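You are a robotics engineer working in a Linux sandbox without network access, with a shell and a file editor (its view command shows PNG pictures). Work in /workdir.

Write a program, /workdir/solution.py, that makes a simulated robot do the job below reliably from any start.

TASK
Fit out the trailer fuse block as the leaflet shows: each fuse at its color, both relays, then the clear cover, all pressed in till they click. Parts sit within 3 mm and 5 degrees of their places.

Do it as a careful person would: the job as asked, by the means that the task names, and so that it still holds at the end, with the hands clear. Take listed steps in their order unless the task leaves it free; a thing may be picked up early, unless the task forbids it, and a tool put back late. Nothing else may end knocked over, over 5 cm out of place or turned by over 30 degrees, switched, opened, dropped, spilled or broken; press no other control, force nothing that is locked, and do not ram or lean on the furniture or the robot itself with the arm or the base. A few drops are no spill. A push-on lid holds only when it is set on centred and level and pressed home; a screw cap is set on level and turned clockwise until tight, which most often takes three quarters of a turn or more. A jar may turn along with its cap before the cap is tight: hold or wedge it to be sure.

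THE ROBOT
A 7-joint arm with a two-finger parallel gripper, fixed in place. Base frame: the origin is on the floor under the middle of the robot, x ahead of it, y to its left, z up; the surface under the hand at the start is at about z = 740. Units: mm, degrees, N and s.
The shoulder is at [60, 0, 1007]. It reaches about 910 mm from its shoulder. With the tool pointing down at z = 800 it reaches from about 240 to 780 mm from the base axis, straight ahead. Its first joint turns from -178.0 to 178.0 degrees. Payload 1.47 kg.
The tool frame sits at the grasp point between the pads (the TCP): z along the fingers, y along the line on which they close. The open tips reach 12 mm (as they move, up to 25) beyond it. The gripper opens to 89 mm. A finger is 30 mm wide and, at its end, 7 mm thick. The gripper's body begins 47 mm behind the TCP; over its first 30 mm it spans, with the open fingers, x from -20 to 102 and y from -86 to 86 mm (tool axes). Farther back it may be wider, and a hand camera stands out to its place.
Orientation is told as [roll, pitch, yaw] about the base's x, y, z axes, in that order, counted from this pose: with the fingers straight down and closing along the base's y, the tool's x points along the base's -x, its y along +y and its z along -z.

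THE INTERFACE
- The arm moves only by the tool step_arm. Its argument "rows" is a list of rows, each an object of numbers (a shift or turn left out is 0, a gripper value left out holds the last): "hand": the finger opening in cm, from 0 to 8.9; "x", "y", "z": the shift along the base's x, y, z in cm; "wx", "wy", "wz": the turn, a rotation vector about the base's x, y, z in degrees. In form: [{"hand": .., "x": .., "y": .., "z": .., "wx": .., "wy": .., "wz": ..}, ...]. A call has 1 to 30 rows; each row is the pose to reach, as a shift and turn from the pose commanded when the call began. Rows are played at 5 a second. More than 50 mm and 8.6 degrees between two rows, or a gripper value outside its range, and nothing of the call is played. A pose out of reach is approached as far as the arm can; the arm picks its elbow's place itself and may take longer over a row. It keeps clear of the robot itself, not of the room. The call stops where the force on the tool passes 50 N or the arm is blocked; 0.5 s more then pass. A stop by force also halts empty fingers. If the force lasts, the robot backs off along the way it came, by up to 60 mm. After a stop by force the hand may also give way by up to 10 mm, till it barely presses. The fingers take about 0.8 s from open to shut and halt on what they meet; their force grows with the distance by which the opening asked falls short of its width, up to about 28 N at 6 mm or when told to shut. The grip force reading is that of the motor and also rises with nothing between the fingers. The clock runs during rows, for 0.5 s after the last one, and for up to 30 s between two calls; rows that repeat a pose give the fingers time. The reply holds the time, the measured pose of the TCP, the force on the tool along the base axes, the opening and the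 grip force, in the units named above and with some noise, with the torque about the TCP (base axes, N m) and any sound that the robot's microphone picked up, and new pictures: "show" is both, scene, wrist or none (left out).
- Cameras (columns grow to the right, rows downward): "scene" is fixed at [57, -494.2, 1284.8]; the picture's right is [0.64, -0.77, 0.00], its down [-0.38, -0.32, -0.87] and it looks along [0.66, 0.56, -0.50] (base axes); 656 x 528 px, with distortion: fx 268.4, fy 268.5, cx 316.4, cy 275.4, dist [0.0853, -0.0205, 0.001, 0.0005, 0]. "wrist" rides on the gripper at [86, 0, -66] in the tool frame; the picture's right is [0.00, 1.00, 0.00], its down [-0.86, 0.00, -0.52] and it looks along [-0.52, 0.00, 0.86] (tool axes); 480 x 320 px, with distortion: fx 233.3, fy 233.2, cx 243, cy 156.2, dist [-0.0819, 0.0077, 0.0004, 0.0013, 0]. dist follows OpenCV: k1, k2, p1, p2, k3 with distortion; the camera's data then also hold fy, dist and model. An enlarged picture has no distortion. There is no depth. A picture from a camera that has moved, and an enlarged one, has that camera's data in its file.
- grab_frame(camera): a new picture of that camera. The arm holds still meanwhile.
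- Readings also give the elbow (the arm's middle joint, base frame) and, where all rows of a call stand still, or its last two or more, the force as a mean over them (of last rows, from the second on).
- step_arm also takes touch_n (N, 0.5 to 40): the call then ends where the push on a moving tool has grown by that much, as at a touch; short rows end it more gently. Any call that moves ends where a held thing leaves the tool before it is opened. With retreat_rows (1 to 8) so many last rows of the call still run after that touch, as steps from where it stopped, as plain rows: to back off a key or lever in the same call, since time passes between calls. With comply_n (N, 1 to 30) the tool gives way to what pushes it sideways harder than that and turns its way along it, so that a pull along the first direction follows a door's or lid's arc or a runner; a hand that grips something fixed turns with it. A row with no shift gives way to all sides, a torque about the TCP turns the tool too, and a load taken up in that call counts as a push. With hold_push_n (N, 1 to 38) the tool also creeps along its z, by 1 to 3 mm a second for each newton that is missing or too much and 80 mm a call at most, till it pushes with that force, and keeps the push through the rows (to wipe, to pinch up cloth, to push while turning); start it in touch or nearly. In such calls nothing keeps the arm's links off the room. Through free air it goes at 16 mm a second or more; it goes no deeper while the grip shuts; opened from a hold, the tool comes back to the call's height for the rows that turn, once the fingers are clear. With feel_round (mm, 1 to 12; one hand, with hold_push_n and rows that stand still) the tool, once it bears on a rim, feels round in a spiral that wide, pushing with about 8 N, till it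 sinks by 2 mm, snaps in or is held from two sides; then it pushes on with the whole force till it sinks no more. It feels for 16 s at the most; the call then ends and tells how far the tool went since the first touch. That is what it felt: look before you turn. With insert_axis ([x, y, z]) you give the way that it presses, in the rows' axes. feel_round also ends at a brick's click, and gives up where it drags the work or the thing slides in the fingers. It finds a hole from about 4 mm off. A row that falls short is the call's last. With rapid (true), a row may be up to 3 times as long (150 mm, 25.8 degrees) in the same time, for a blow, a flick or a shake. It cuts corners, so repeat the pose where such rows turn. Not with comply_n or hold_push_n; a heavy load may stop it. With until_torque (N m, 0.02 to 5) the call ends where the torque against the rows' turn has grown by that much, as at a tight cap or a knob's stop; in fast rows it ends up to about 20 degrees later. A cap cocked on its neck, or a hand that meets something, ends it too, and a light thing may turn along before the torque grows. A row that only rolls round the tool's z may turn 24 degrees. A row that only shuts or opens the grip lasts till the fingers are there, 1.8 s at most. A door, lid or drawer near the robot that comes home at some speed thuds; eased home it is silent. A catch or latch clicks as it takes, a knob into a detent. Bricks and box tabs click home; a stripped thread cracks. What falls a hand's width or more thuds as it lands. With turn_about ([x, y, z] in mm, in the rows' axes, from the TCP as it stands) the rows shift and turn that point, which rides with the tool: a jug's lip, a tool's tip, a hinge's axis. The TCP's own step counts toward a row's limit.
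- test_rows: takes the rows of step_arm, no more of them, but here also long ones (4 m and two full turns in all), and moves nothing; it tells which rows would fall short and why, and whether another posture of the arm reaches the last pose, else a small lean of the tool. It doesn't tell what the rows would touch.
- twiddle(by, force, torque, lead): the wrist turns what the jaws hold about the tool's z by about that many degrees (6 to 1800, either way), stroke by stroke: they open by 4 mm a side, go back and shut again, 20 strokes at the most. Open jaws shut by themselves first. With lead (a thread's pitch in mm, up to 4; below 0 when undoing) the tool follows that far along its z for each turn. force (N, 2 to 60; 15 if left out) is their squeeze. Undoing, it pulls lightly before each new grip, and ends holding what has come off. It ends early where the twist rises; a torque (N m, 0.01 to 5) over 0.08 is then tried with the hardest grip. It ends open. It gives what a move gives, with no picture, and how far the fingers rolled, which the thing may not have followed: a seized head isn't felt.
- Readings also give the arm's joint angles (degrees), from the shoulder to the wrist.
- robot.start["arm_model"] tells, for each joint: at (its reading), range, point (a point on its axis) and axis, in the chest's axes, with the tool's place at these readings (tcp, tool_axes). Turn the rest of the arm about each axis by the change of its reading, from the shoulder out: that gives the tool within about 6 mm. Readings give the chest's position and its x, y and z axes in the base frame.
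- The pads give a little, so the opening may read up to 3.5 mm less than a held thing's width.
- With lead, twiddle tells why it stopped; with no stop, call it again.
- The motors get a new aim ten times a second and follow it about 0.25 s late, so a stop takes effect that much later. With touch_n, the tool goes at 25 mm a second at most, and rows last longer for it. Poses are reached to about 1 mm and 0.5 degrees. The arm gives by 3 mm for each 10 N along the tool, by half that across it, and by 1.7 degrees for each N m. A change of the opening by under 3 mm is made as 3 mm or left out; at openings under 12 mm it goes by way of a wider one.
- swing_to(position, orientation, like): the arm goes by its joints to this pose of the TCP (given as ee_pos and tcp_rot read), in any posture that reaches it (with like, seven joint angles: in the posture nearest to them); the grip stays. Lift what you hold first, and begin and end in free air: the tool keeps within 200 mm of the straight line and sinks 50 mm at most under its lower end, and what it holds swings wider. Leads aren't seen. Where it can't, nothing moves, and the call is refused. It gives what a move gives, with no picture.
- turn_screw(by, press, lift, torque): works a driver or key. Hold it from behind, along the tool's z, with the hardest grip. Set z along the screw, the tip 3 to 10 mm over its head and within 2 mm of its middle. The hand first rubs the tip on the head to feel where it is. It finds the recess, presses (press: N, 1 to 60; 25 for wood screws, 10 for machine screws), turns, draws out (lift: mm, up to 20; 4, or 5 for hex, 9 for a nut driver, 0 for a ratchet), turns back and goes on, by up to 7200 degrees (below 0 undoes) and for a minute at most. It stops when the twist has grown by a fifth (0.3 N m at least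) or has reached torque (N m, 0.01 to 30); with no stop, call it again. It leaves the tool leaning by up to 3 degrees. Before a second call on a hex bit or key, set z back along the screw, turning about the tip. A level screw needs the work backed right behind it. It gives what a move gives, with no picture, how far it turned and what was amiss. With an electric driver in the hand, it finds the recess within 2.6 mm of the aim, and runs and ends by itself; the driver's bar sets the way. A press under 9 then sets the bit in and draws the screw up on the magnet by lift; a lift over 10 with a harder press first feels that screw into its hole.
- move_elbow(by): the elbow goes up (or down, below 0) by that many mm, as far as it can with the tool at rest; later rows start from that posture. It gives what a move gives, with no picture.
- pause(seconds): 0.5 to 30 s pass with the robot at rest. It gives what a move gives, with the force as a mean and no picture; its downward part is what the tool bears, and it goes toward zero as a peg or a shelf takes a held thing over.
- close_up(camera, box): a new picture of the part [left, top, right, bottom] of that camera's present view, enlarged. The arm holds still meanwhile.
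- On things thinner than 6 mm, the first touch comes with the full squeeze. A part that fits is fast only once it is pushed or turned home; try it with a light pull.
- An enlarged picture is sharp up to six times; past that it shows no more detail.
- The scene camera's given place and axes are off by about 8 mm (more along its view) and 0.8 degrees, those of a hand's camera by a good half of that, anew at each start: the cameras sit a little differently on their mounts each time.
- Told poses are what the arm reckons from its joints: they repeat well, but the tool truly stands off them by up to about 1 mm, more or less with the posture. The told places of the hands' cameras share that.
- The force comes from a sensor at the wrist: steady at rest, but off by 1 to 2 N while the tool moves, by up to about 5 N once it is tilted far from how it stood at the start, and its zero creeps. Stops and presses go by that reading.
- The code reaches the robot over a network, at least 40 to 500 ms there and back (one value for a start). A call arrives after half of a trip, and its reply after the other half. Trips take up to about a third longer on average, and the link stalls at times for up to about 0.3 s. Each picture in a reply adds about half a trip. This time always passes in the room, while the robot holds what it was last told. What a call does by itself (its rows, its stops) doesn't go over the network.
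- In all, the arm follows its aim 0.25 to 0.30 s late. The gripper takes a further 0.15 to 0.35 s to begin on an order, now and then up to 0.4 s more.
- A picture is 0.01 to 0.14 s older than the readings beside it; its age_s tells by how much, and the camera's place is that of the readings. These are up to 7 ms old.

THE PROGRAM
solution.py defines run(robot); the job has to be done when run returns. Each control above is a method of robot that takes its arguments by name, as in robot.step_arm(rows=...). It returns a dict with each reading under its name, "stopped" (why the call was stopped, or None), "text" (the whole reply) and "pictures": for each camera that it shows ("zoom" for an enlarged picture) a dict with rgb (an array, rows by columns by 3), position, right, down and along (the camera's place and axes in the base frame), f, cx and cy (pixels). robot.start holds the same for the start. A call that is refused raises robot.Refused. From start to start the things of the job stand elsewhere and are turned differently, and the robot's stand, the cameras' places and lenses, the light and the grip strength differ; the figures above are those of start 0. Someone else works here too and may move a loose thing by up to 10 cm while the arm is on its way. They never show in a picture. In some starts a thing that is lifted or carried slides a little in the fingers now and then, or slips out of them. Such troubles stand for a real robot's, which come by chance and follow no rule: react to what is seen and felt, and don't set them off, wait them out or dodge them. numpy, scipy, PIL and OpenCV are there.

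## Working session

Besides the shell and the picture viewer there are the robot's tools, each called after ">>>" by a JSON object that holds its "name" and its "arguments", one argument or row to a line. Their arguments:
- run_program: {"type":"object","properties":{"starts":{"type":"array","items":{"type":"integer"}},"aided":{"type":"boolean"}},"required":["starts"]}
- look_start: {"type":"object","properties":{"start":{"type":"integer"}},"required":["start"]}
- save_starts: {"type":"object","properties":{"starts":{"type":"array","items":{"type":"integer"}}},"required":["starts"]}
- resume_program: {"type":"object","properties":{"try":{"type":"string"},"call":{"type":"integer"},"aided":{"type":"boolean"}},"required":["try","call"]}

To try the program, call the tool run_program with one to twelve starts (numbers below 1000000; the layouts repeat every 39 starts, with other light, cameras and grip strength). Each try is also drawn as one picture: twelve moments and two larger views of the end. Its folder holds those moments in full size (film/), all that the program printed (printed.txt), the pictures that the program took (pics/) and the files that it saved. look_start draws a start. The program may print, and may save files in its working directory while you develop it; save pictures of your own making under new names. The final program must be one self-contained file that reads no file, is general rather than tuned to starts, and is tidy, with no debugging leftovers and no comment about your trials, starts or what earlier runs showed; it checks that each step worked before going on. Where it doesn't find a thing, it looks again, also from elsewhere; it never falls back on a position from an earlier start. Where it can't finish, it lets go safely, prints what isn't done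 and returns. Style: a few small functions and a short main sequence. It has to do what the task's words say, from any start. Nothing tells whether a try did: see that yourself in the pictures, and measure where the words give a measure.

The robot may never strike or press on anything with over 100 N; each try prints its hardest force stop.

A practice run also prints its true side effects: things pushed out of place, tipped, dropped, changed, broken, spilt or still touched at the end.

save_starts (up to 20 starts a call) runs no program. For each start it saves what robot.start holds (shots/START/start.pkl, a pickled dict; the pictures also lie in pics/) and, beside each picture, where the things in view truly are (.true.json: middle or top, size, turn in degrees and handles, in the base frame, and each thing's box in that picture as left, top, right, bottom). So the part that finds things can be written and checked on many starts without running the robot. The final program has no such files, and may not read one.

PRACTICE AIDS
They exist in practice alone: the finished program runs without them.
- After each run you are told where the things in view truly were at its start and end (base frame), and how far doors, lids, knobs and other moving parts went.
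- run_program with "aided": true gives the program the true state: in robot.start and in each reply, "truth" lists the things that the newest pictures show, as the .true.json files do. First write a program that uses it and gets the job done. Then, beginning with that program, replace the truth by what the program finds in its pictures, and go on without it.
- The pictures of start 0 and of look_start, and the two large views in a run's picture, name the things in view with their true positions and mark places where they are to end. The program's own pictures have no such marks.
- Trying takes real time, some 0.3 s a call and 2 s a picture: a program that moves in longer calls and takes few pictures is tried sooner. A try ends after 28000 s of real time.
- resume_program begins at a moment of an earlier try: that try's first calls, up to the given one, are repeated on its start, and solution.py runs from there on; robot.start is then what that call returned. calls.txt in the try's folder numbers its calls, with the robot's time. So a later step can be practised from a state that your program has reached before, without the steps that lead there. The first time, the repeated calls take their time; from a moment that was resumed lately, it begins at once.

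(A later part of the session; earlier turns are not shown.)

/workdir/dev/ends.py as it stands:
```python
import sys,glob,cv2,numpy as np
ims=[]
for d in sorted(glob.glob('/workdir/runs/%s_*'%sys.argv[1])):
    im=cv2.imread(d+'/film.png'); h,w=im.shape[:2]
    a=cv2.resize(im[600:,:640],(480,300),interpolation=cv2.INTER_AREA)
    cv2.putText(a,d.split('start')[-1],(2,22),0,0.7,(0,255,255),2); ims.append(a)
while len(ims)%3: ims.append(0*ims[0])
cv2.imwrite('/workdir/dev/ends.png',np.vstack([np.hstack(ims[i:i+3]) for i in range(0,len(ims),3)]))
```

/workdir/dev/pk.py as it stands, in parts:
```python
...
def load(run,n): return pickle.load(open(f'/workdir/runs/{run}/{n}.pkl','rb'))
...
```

>>> {"name": "run_program", "arguments": {
  "starts": [280,281,282,283,284,285,286]
}}

```text
start 280: the program ran to its end; ended at 1020 s after 557 calls; force stops 3, the hardest at 50 N; side effects: none; picture: runs/070_start280/film.png
truly, at the start (base frame, mm): red fuse middle [755.0, 193.0, 744.0], turned 89.0 degrees; yellow fuse middle [655.0, 68.0, 744.0], turned -179.0 degrees; green fuse middle [540.0, 83.0, 765.0], turned -90.0 degrees; orange fuse middle [303.0, 21.0, 744.0], turned -74.0 degrees; blue fuse middle [476.0, -5.0, 744.0], turned -138.0 degrees; relay middle [623.0, -421.0, 752.0], turned -113.0 degrees; relay middle [449.0, -549.0, 752.0], turned 120.0 degrees; fuse block cover middle [691.0, -544.0, 765.0], turned 3.0 degrees; purple fuse middle [540.0, 118.0, 765.0], turned -90.0 degrees; fuse holder middle [540.0, 100.0, 750.0], turned -90.0 degrees
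truly, at the end (base frame, mm): red fuse middle [530.0, -170.0, 785.0], turned -90.0 degrees; yellow fuse middle [531.0, -146.0, 786.0], turned -90.0 degrees; green fuse middle [530.0, -98.0, 786.0], turned -90.0 degrees; orange fuse middle [530.0, -194.0, 785.0], turned -90.0 degrees; blue fuse middle [531.0, -122.0, 786.0], turned -90.0 degrees; relay middle [530.0, -232.0, 789.0], turned -90.0 degrees; relay middle [530.0, -275.0, 789.0], turned 90.0 degrees; fuse block cover middle [530.0, -190.0, 790.0], turned 90.0 degrees; relay holder middle [505.0, -430.0, 750.0], turned -90.0 degrees; leaflet middle [835.0, -89.0, 873.0], turned -87.0 degrees; fuse holder middle [540.0, 100.0, 750.0], turned -90.0 degrees; purple fuse middle [540.0, 118.0, 765.0], turned -90.0 degrees
The fuse block is fitted out.

start 281: the program ran to its end; ended at 1824 s after 1053 calls; force stops 3, the hardest at 50 N; side effects: none; picture: runs/070_start281/film.png
truly, at the start (base frame, mm): red fuse middle [357.0, 89.0, 744.0], turned -78.0 degrees; yellow fuse middle [481.0, 113.0, 744.0], turned 43.0 degrees; green fuse middle [537.0, 52.0, 744.0], turned 78.0 degrees; orange fuse middle [542.0, -47.0, 750.0], turned 98.0 degrees; blue fuse middle [358.0, -45.0, 744.0], turned 152.0 degrees; relay middle [375.0, -349.0, 752.0], turned -35.0 degrees; relay middle [346.0, -416.0, 752.0], turned 34.0 degrees; fuse block cover middle [621.0, -509.0, 765.0], turned -79.0 degrees; purple fuse middle [575.0, 134.0, 765.0], turned -78.0 degrees; fuse holder middle [579.0, 117.0, 750.0], turned -78.0 degrees
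truly, at the end (base frame, mm): red fuse middle [530.0, -170.0, 785.0], turned -90.0 degrees; yellow fuse middle [531.0, -146.0, 785.0], turned -90.0 degrees; green fuse middle [530.0, -98.0, 785.0], turned -90.0 degrees; orange fuse middle [530.0, -194.0, 785.0], turned -90.0 degrees; blue fuse middle [530.0, -122.0, 785.0], turned -90.0 degrees; relay middle [530.0, -232.0, 790.0], turned -90.0 degrees; relay middle [530.0, -275.0, 789.0], turned 90.0 degrees; fuse block cover middle [530.0, -190.0, 790.0], turned 90.0 degrees; leaflet middle [791.0, -310.0, 873.0], turned -91.0 degrees; relay holder middle [505.0, -430.0, 750.0], turned -90.0 degrees; fuse holder middle [579.0, 117.0, 750.0], turned -78.0 degrees; purple fuse middle [575.0, 134.0, 765.0], turned -78.0 degrees
green fuse: the held thing left the tool; the commanded pose is now the measured one
green fuse: the fingers stand 0 mm apart
relay 1: it does not go in
cover: the held thing left the tool; the commanded pose is now the measured one
cover: it is out of reach
The fuse block is fitted out.

start 282: the program ran to its end; ended at 1265 s after 605 calls; force stops 3, the hardest at 53 N; side effects: none; picture: runs/070_start282/film.png
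truly, at the start (base frame, mm): red fuse middle [541.0, 435.0, 744.0], turned -137.0 degrees; yellow fuse middle [607.0, 273.0, 744.0], turned -19.0 degrees; green fuse middle [467.0, 279.0, 744.0], turned -9.0 degrees; orange fuse middle [665.0, 205.0, 744.0], turned 72.0 degrees; blue fuse middle [661.0, 131.0, 744.0], turned 155.0 degrees; relay middle [678.0, -243.0, 752.0], turned -129.0 degrees; relay middle [552.0, -412.0, 752.0], turned -134.0 degrees; fuse block cover middle [739.0, -394.0, 765.0], turned -129.0 degrees; purple fuse middle [525.0, 254.0, 765.0], turned -118.0 degrees; fuse holder middle [517.0, 238.0, 750.0], turned -118.0 degrees
truly, at the end (base frame, mm): red fuse middle [580.0, -20.0, 785.0], turned -90.0 degrees; yellow fuse middle [580.0, 4.0, 786.0], turned -90.0 degrees; green fuse middle [580.0, 52.0, 785.0], turned -90.0 degrees; orange fuse middle [580.0, -44.0, 785.0], turned -90.0 degrees; blue fuse middle [580.0, 28.0, 785.0], turned -90.0 degrees; relay middle [580.0, -82.0, 789.0], turned -90.0 degrees; relay middle [580.0, -125.0, 789.0], turned -90.0 degrees; fuse block cover middle [580.0, -40.0, 790.0], turned 90.0 degrees; relay holder middle [555.0, -280.0, 750.0], turned -90.0 degrees; leaflet middle [902.0, -20.0, 873.0], turned -106.0 degrees; purple fuse middle [525.0, 254.0, 765.0], turned -118.0 degrees; fuse holder middle [517.0, 238.0, 750.0], turned -118.0 degrees
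The fuse block is fitted out.

start 283: the program ran to its end; ended at 1106 s after 565 calls; force stops 2, the hardest at 50 N; side effects: none; picture: runs/070_start283/film.png
truly, at the start (base frame, mm): red fuse middle [429.0, 317.0, 744.0], turned 29.0 degrees; yellow fuse middle [514.0, 426.0, 744.0], turned -2.0 degrees; green fuse middle [440.0, 164.0, 744.0], turned 68.0 degrees; orange fuse middle [499.0, 186.0, 744.0], turned 165.0 degrees; blue fuse middle [662.0, 152.0, 744.0], turned 143.0 degrees; relay middle [628.0, -188.0, 757.0], turned -95.0 degrees; relay middle [597.0, -398.0, 752.0], turned 37.0 degrees; fuse block cover middle [687.0, -344.0, 765.0], turned -89.0 degrees; purple fuse middle [590.0, 268.0, 765.0], turned -90.0 degrees; fuse holder middle [590.0, 250.0, 750.0], turned -90.0 degrees
truly, at the end (base frame, mm): red fuse middle [580.0, -20.0, 786.0], turned -90.0 degrees; yellow fuse middle [580.0, 4.0, 786.0], turned -90.0 degrees; green fuse middle [580.0, 52.0, 785.0], turned 90.0 degrees; orange fuse middle [580.0, -44.0, 786.0], turned -90.0 degrees; blue fuse middle [580.0, 28.0, 785.0], turned -90.0 degrees; relay middle [580.0, -82.0, 789.0], turned -90.0 degrees; relay middle [580.0, -125.0, 789.0], turned 90.0 degrees; fuse block cover middle [580.0, -40.0, 790.0], turned -90.0 degrees; relay holder middle [555.0, -280.0, 750.0], turned -90.0 degrees; leaflet middle [882.0, 39.0, 873.0], turned -71.0 degrees; fuse holder middle [590.0, 250.0, 750.0], turned -90.0 degrees; purple fuse middle [590.0, 268.0, 765.0], turned -90.0 degrees
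red fuse: it is no longer where it was
The fuse block is fitted out.

start 284: the program ran to its end; ended at 1140 s after 564 calls; force stops 2, the hardest at 50 N; side effects: none; picture: runs/070_start284/film.png
truly, at the start (base frame, mm): red fuse middle [432.0, 162.0, 744.0], turned 27.0 degrees; yellow fuse middle [454.0, 253.0, 744.0], turned 69.0 degrees; green fuse middle [364.0, -22.0, 744.0], turned -157.0 degrees; orange fuse middle [570.0, -5.0, 765.0], turned -99.0 degrees; blue fuse middle [479.0, -44.0, 744.0], turned 19.0 degrees; relay middle [496.0, -410.0, 752.0], turned 178.0 degrees; relay middle [376.0, -455.0, 752.0], turned 125.0 degrees; fuse block cover middle [689.0, -518.0, 765.0], turned -95.0 degrees; relay holder middle [400.0, -379.0, 750.0], turned -69.0 degrees
truly, at the end (base frame, mm): red fuse middle [530.0, -220.0, 786.0], turned -90.0 degrees; yellow fuse middle [530.0, -196.0, 785.0], turned -90.0 degrees; green fuse middle [531.0, -148.0, 786.0], turned -90.0 degrees; orange fuse middle [531.0, -244.0, 786.0], turned -90.0 degrees; blue fuse middle [531.0, -172.0, 785.0], turned -90.0 degrees; relay middle [530.0, -282.0, 789.0], turned 90.0 degrees; relay middle [531.0, -325.0, 789.0], turned 90.0 degrees; fuse block cover middle [530.0, -240.0, 790.0], turned -90.0 degrees; relay holder middle [400.0, -379.0, 750.0], turned -69.0 degrees; leaflet middle [832.0, -119.0, 873.0], turned -104.0 degrees; fuse holder middle [578.0, 46.0, 750.0], turned -99.0 degrees; purple fuse middle [581.0, 64.0, 765.0], turned -99.0 degrees
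The fuse block is fitted out.

start 285: the program ran to its end; ended at 1122 s after 641 calls; force stops 2, the hardest at 53 N; side effects: none; picture: runs/070_start285/film.png
truly, at the start (base frame, mm): red fuse middle [406.0, 142.0, 744.0], turned 38.0 degrees; yellow fuse middle [470.0, 238.0, 744.0], turned 33.0 degrees; green fuse middle [433.0, 48.0, 744.0], turned 150.0 degrees; orange fuse middle [518.0, 184.0, 744.0], turned -87.0 degrees; blue fuse middle [494.0, 111.0, 744.0], turned -78.0 degrees; relay middle [408.0, -215.0, 752.0], turned -78.0 degrees; relay middle [394.0, -347.0, 752.0], turned 128.0 degrees; fuse block cover middle [644.0, -353.0, 765.0], turned -90.0 degrees; purple fuse middle [590.0, 218.0, 765.0], turned -90.0 degrees; fuse holder middle [590.0, 200.0, 750.0], turned -90.0 degrees
truly, at the end (base frame, mm): red fuse middle [580.0, -70.0, 785.0], turned -90.0 degrees; yellow fuse middle [580.0, -46.0, 785.0], turned -90.0 degrees; green fuse middle [580.0, 2.0, 785.0], turned -90.0 degrees; orange fuse middle [580.0, -94.0, 785.0], turned -90.0 degrees; blue fuse middle [580.0, -22.0, 786.0], turned -90.0 degrees; relay middle [580.0, -132.0, 789.0], turned -90.0 degrees; relay middle [580.0, -174.0, 790.0], turned -90.0 degrees; fuse block cover middle [580.0, -90.0, 790.0], turned -90.0 degrees; leaflet middle [847.0, -116.0, 873.0], turned -73.0 degrees; relay holder middle [555.0, -330.0, 750.0], turned -90.0 degrees; fuse holder middle [590.0, 200.0, 750.0], turned -90.0 degrees; purple fuse middle [590.0, 218.0, 765.0], turned -90.0 degrees
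green fuse: the held thing left the tool; the commanded pose is now the measured one
blue fuse: the held thing left the tool; the commanded pose is now the measured one
yellow fuse: stopped in row 8: the held thing left the tool; the commanded pose is now the measured one
cover: it does not go in
The fuse block is fitted out.

start 286: the program ran to its end; ended at 1098 s after 656 calls; force stops 2, the hardest at 50 N; side effects: none; picture: runs/070_start286/film.png
truly, at the start (base frame, mm): red fuse middle [385.0, 121.0, 744.0], turned -101.0 degrees; yellow fuse middle [527.0, 369.0, 744.0], turned -112.0 degrees; green fuse middle [466.0, 112.0, 744.0], turned 87.0 degrees; orange fuse middle [676.0, 120.0, 744.0], turned 124.0 degrees; blue fuse middle [653.0, 19.0, 744.0], turned -97.0 degrees; relay middle [661.0, -128.0, 752.0], turned 155.0 degrees; relay middle [426.0, -279.0, 752.0], turned -16.0 degrees; fuse block cover middle [676.0, -398.0, 765.0], turned -6.0 degrees; purple fuse middle [540.0, 218.0, 765.0], turned -90.0 degrees; fuse holder middle [540.0, 200.0, 750.0], turned -90.0 degrees
truly, at the end (base frame, mm): red fuse middle [530.0, -70.0, 785.0], turned -90.0 degrees; yellow fuse middle [530.0, -46.0, 785.0], turned -90.0 degrees; green fuse middle [530.0, 2.0, 786.0], turned 90.0 degrees; orange fuse middle [530.0, -94.0, 786.0], turned -90.0 degrees; blue fuse middle [530.0, -22.0, 785.0], turned -90.0 degrees; relay middle [530.0, -132.0, 789.0], turned -90.0 degrees; relay middle [530.0, -175.0, 789.0], turned -90.0 degrees; fuse block cover middle [530.0, -90.0, 790.0], turned 90.0 degrees; relay holder middle [505.0, -330.0, 750.0], turned -90.0 degrees; leaflet middle [850.0, -37.0, 873.0], turned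 -91.0 degrees; fuse holder middle [540.0, 200.0, 750.0], turned -90.0 degrees; purple fuse middle [540.0, 218.0, 765.0], turned -90.0 degrees
blue fuse: the fingers stand 0 mm apart
The fuse block is fitted out.
```

```bash
cd /workdir; cmp solution.py dev/solution_067.py && echo same; python dev/ends.py 069; cp dev/ends.png dev/ends_069.png; python dev/ends.py 070; cp dev/ends.png dev/ends_070.png
for p in 'left the tool' 'fingers stand' 'does not go in\|did not click' 'no longer where' 'no free way\|out of reach'; do echo "$p: $(grep -l "$p" runs/06[789]_*/printed.txt runs/070_*/printed.txt | wc -l)"; done
echo "either: $(grep -l 'left the tool\|fingers stand' runs/06[789]_*/printed.txt runs/070_*/printed.txt | wc -l)"; ls -d runs/06[789]_* runs/070_* | wc -l; ls runs/070_start281; grep -c thud runs/06[789]_*/calls.txt runs/070_*/calls.txt | grep -v ':0'; grep -n -B12 -A3 'fingers stand' solution.py
```

```text
same
left the tool: 12
fingers stand: 10
does not go in\|did not click: 4
no longer where: 2
no free way\|out of reach: 3
either: 19
39
calls.txt
film
film.png
pics
printed.txt
solution.py
1176-
1177-def check_place(bench, part, pose):
1178-    """Looks at a fuse or relay from where the hand hovers; returns its exact pose, unless it has been moved."""
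1179-    view = bench.camera.shoot(pose[:3, 3], 65)
1180-    seen, quality = fit(part.shape, part.tint, [view], [pose] * 3, ON_TABLE, (2, 1, 0.4))
1181-    if quality < 0.3 or norm((seen - pose)[:3, 3]) > 7 or norm(turn_between(seen, pose)) > 8:
1182-        raise Setback("it is no longer where it was")
1183-    return seen if lies_on_table(part.shape, pose, 0.1) else pose
1184-
1185-
1186-def check_grip(arm, widths):
1187-    if not widths[0] < arm.opening < widths[1]:
1188:        raise Setback(f"the fingers stand {arm.opening:.0f} mm apart")
1189-
1190-
1191-def lifts_holder(arm, unloaded):
```

View /workdir/dev/ends_069.png

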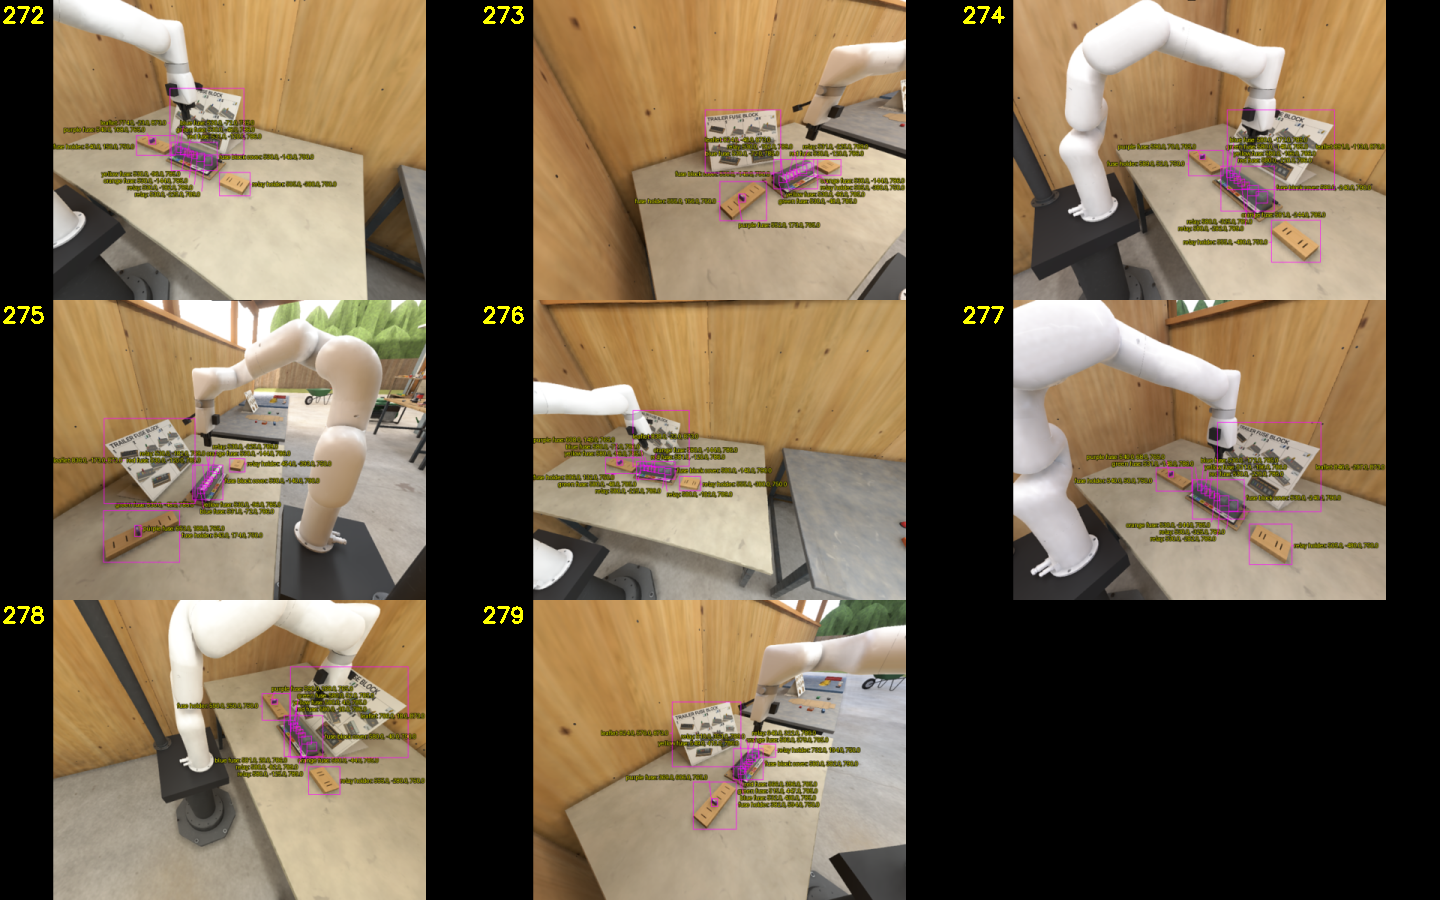

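View /workdir/dev/ends_070.png

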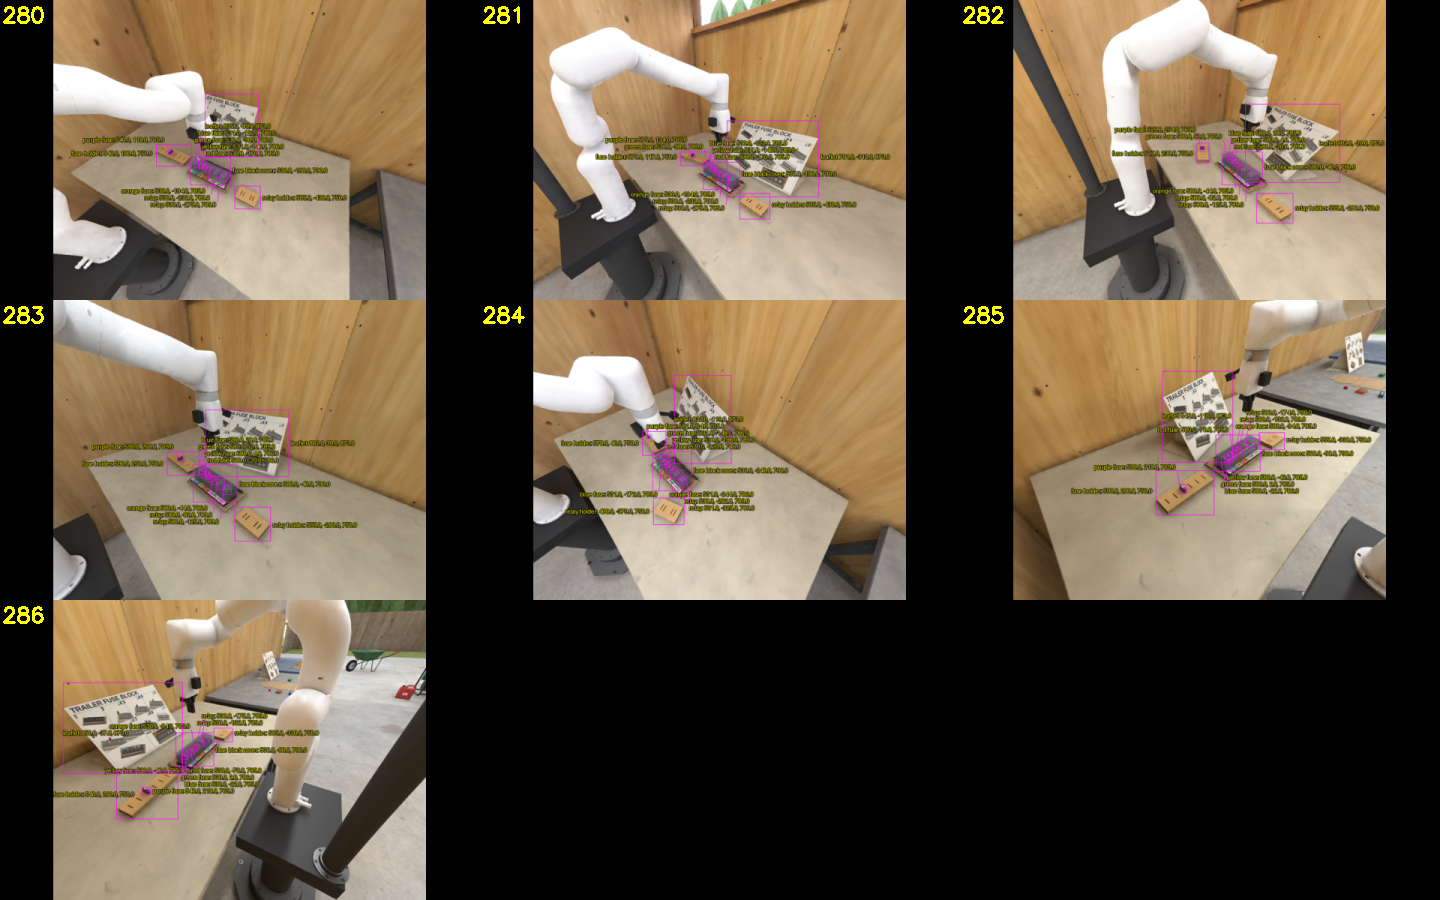

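```bash
cd /workdir; python - <<'E'
import json,glob,math
end={248:(805,-93,-106),249:(803,-8,-84),250:(861,83,-88),251:(950,-94,-93),252:(841,-262,-83),253:(788,570,-39),254:(850,-241,-93),255:(806,-5,-93),256:(860,-144,-85),257:(845,11,-82),258:(877,-250,-82),259:(778,-176,-105),260:(744,36,-86),261:(781,-181,-88),262:(807,-222,-98),263:(858,-293,-80),264:(837,-273,-94),265:(808,94,-96),266:(935,-106,-80),267:(877,300,-82),268:(844,61,-69),269:(836,-138,-93),270:(829,-34,-95),271:(950,-175,-80),272:(774,-23,-93),273:(824,-46,-106),274:(891,-113,-89),275:(836,-173,-87),276:(838,-23,-108),277:(846,-297,-109),278:(786,18,-90),279:(824,576,-59),280:(835,-89,-87),281:(791,-310,-91),282:(902,-20,-106),283:(882,39,-71),284:(832,-119,-104),285:(847,-116,-73),286:(850,-37,-91)}
out=[]
for s,(x,y,w) in end.items():
    t=[t for f in glob.glob(f'shots/{s%39}/pics/*.true.json') for t in (lambda d:d if isinstance(d,list) else d.get('things',d))(json.load(open(f))) if t.get('name')=='leaflet']
    out.append(f"{s}:{math.hypot(t[0]['centre'][0]-x,t[0]['centre'][1]-y):.0f}mm/{t[0]['yaw']-w:.0f}" if t else f"{s}:?")
print(' '.join(out))
E
tail -5 runs/070_start281/calls.txt | cut -c1-220; for d in runs/06[789]_* runs/070_*; do echo -n "${d##*start}:$(grep -ci snap $d/calls.txt) "; done; echo; grep -n -A32 '^def press_home' solution.py
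```

```text
248:? 249:? 250:? 251:? 252:? 253:? 254:? 255:0mm/0 256:? 257:? 258:? 259:0mm/0 260:0mm/0 261:? 262:? 263:? 264:? 265:? 266:? 267:? 268:0mm/0 269:? 270:? 271:? 272:0mm/0 273:? 274:? 275:0mm/0 276:? 277:? 278:? 279:? 280:? 281:0mm/0 282:? 283:? 284:? 285:? 286:?
1049 1815.0 s step_arm
1050 1817.8 s step_arm
1051 1820.5 s step_arm
1052 1821.8 s step_arm
1053 1824.3 s step_arm
248:0 249:0 250:0 251:0 252:0 253:0 254:0 255:0 256:0 257:0 258:0 259:0 260:0 261:0 262:0 263:0 264:0 265:0 266:0 267:0 268:0 269:0 270:0 271:0 272:0 273:0 274:0 275:0 276:0 277:0 278:0 279:0 280:0 281:0 282:0 283:0 284:0 285:0 286:0 
1302:def press_home(bench, part):
1303-    """Presses the part in with the shut fingers till it clicks, then feels how deep it sits."""
1304-    arm = bench.arm
1305-    top = part.seat @ shift((part.shape.size[2] / 2 + tip_length(0)) * Z)
1306-    tools = np.array([top @ turn(yaw * Z) @ pose_of(FINGERS_DOWN) for yaw in (0, 180)])
1307-    postures, costs = arm.approaches(tools, HOVER)
1308-    costs += 10 * (15 - hand_gaps(bench.room, tools, 0)[1]).clip(0)
1309-    goal = tools[costs.argmin()]
1310-    arm.grip(0)
1311-    hover_over(arm, goal, postures[costs.argmin()], part.shape.hull(part.goals()[0]))
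1312-    height = touch_down(arm, goal, 5, 3)
1313-    if -4.5 < height < 14:
1314-        bear_down(arm, goal, bench.seated_height + 8)
1315-        arm.push(5)
1316-        height = height_over(arm, goal)
1317-    arm.move_by(HOVER)
1318-    if abs(height - bench.seated_height) > (4 if arm.clicked else 0.8):
1319-        part.vain_presses += 1
1320-        raise Setback("it did not click home")
1321-    bench.seated_height = height
1322-
1323-
1324-def slide_out(bench, part, pose):
1325-    """Slides a part that the fingers cannot get round into the open."""
1326-    arm, plan = bench.arm, plan_slide(bench.arm, part.shape, pose)
1327-    if plan is None:
1328-        raise Setback("it is out of reach")
1329-    tool, posture, slide = plan
1330-    arm.grip(0)
1331-    hover_over(arm, tool, posture, part.shape.hull(pose))
1332-    if -5 < touch_down(arm, tool, 6, 3) < 5 + hollow_depth(part.shape, pose):
1333-        arm.move_by(slide, step=5, hold_push_n=5, insert_axis=[0, 0, -1])
1334-        bench.guesses[part.tint][0] = pose[:3, 3] + slide
```

```bash
cd /workdir; ls runs/070_start281/film; python - <<'E'
import glob,cv2,numpy as np
ims=[]
for d in sorted(glob.glob('runs/06[789]_*')+glob.glob('runs/070_*')):
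    fs=sorted(f for f in glob.glob(d+'/film/*.png') if 'wrist' not in f)
    a=cv2.imread(fs[0],0); same=[f for f in fs if cv2.imread(f,0).shape==a.shape]
    b=cv2.imread(same[min(11,len(same)-1)],0)
    im=cv2.resize(np.dstack([b,b,a]),(280,225),interpolation=cv2.INTER_AREA)
    cv2.putText(im,d.split('start')[-1],(2,18),0,0.6,(0,255,255),2); ims.append(im)
print(fs[0],same[min(11,len(same)-1)])
while len(ims)%7: ims.append(0*ims[0])
cv2.imwrite('dev/first_last.png',np.vstack([np.hstack(ims[i:i+7]) for i in range(0,len(ims),7)]))
E
```

```text
00_0s.png
01_45s.png
02_98s.png
03_179s.png
04_287s.png
05_438s.png
06_632s.png
07_781s.png
08_961s.png
09_1251s.png
10_1562s.png
11_1824s.png
runs/070_start286/film/00_0s.png runs/070_start286/film/11_1098s.png
```

View /workdir/dev/first_last.png

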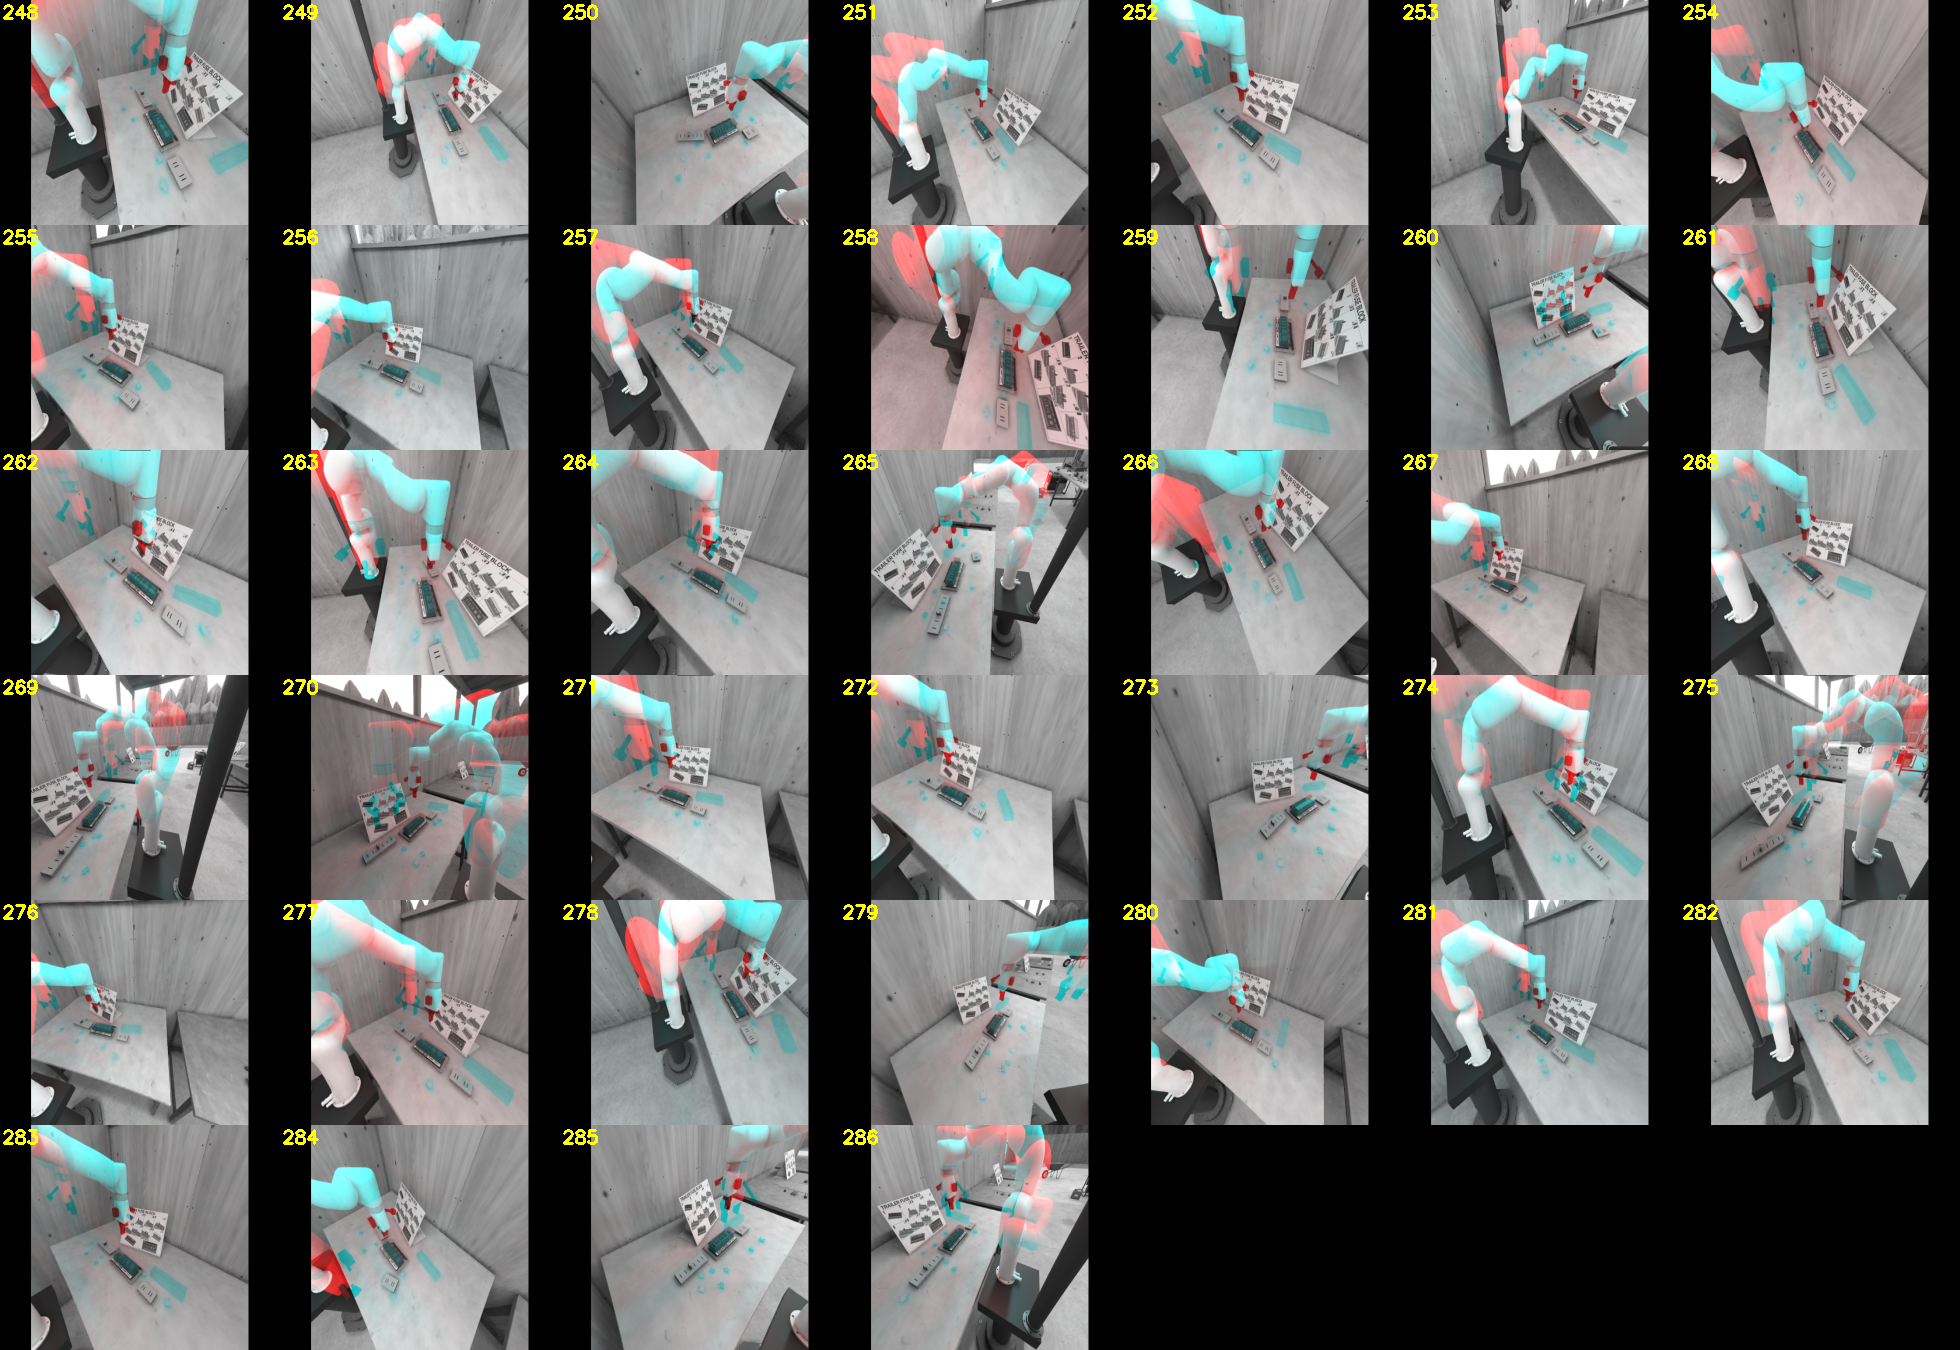

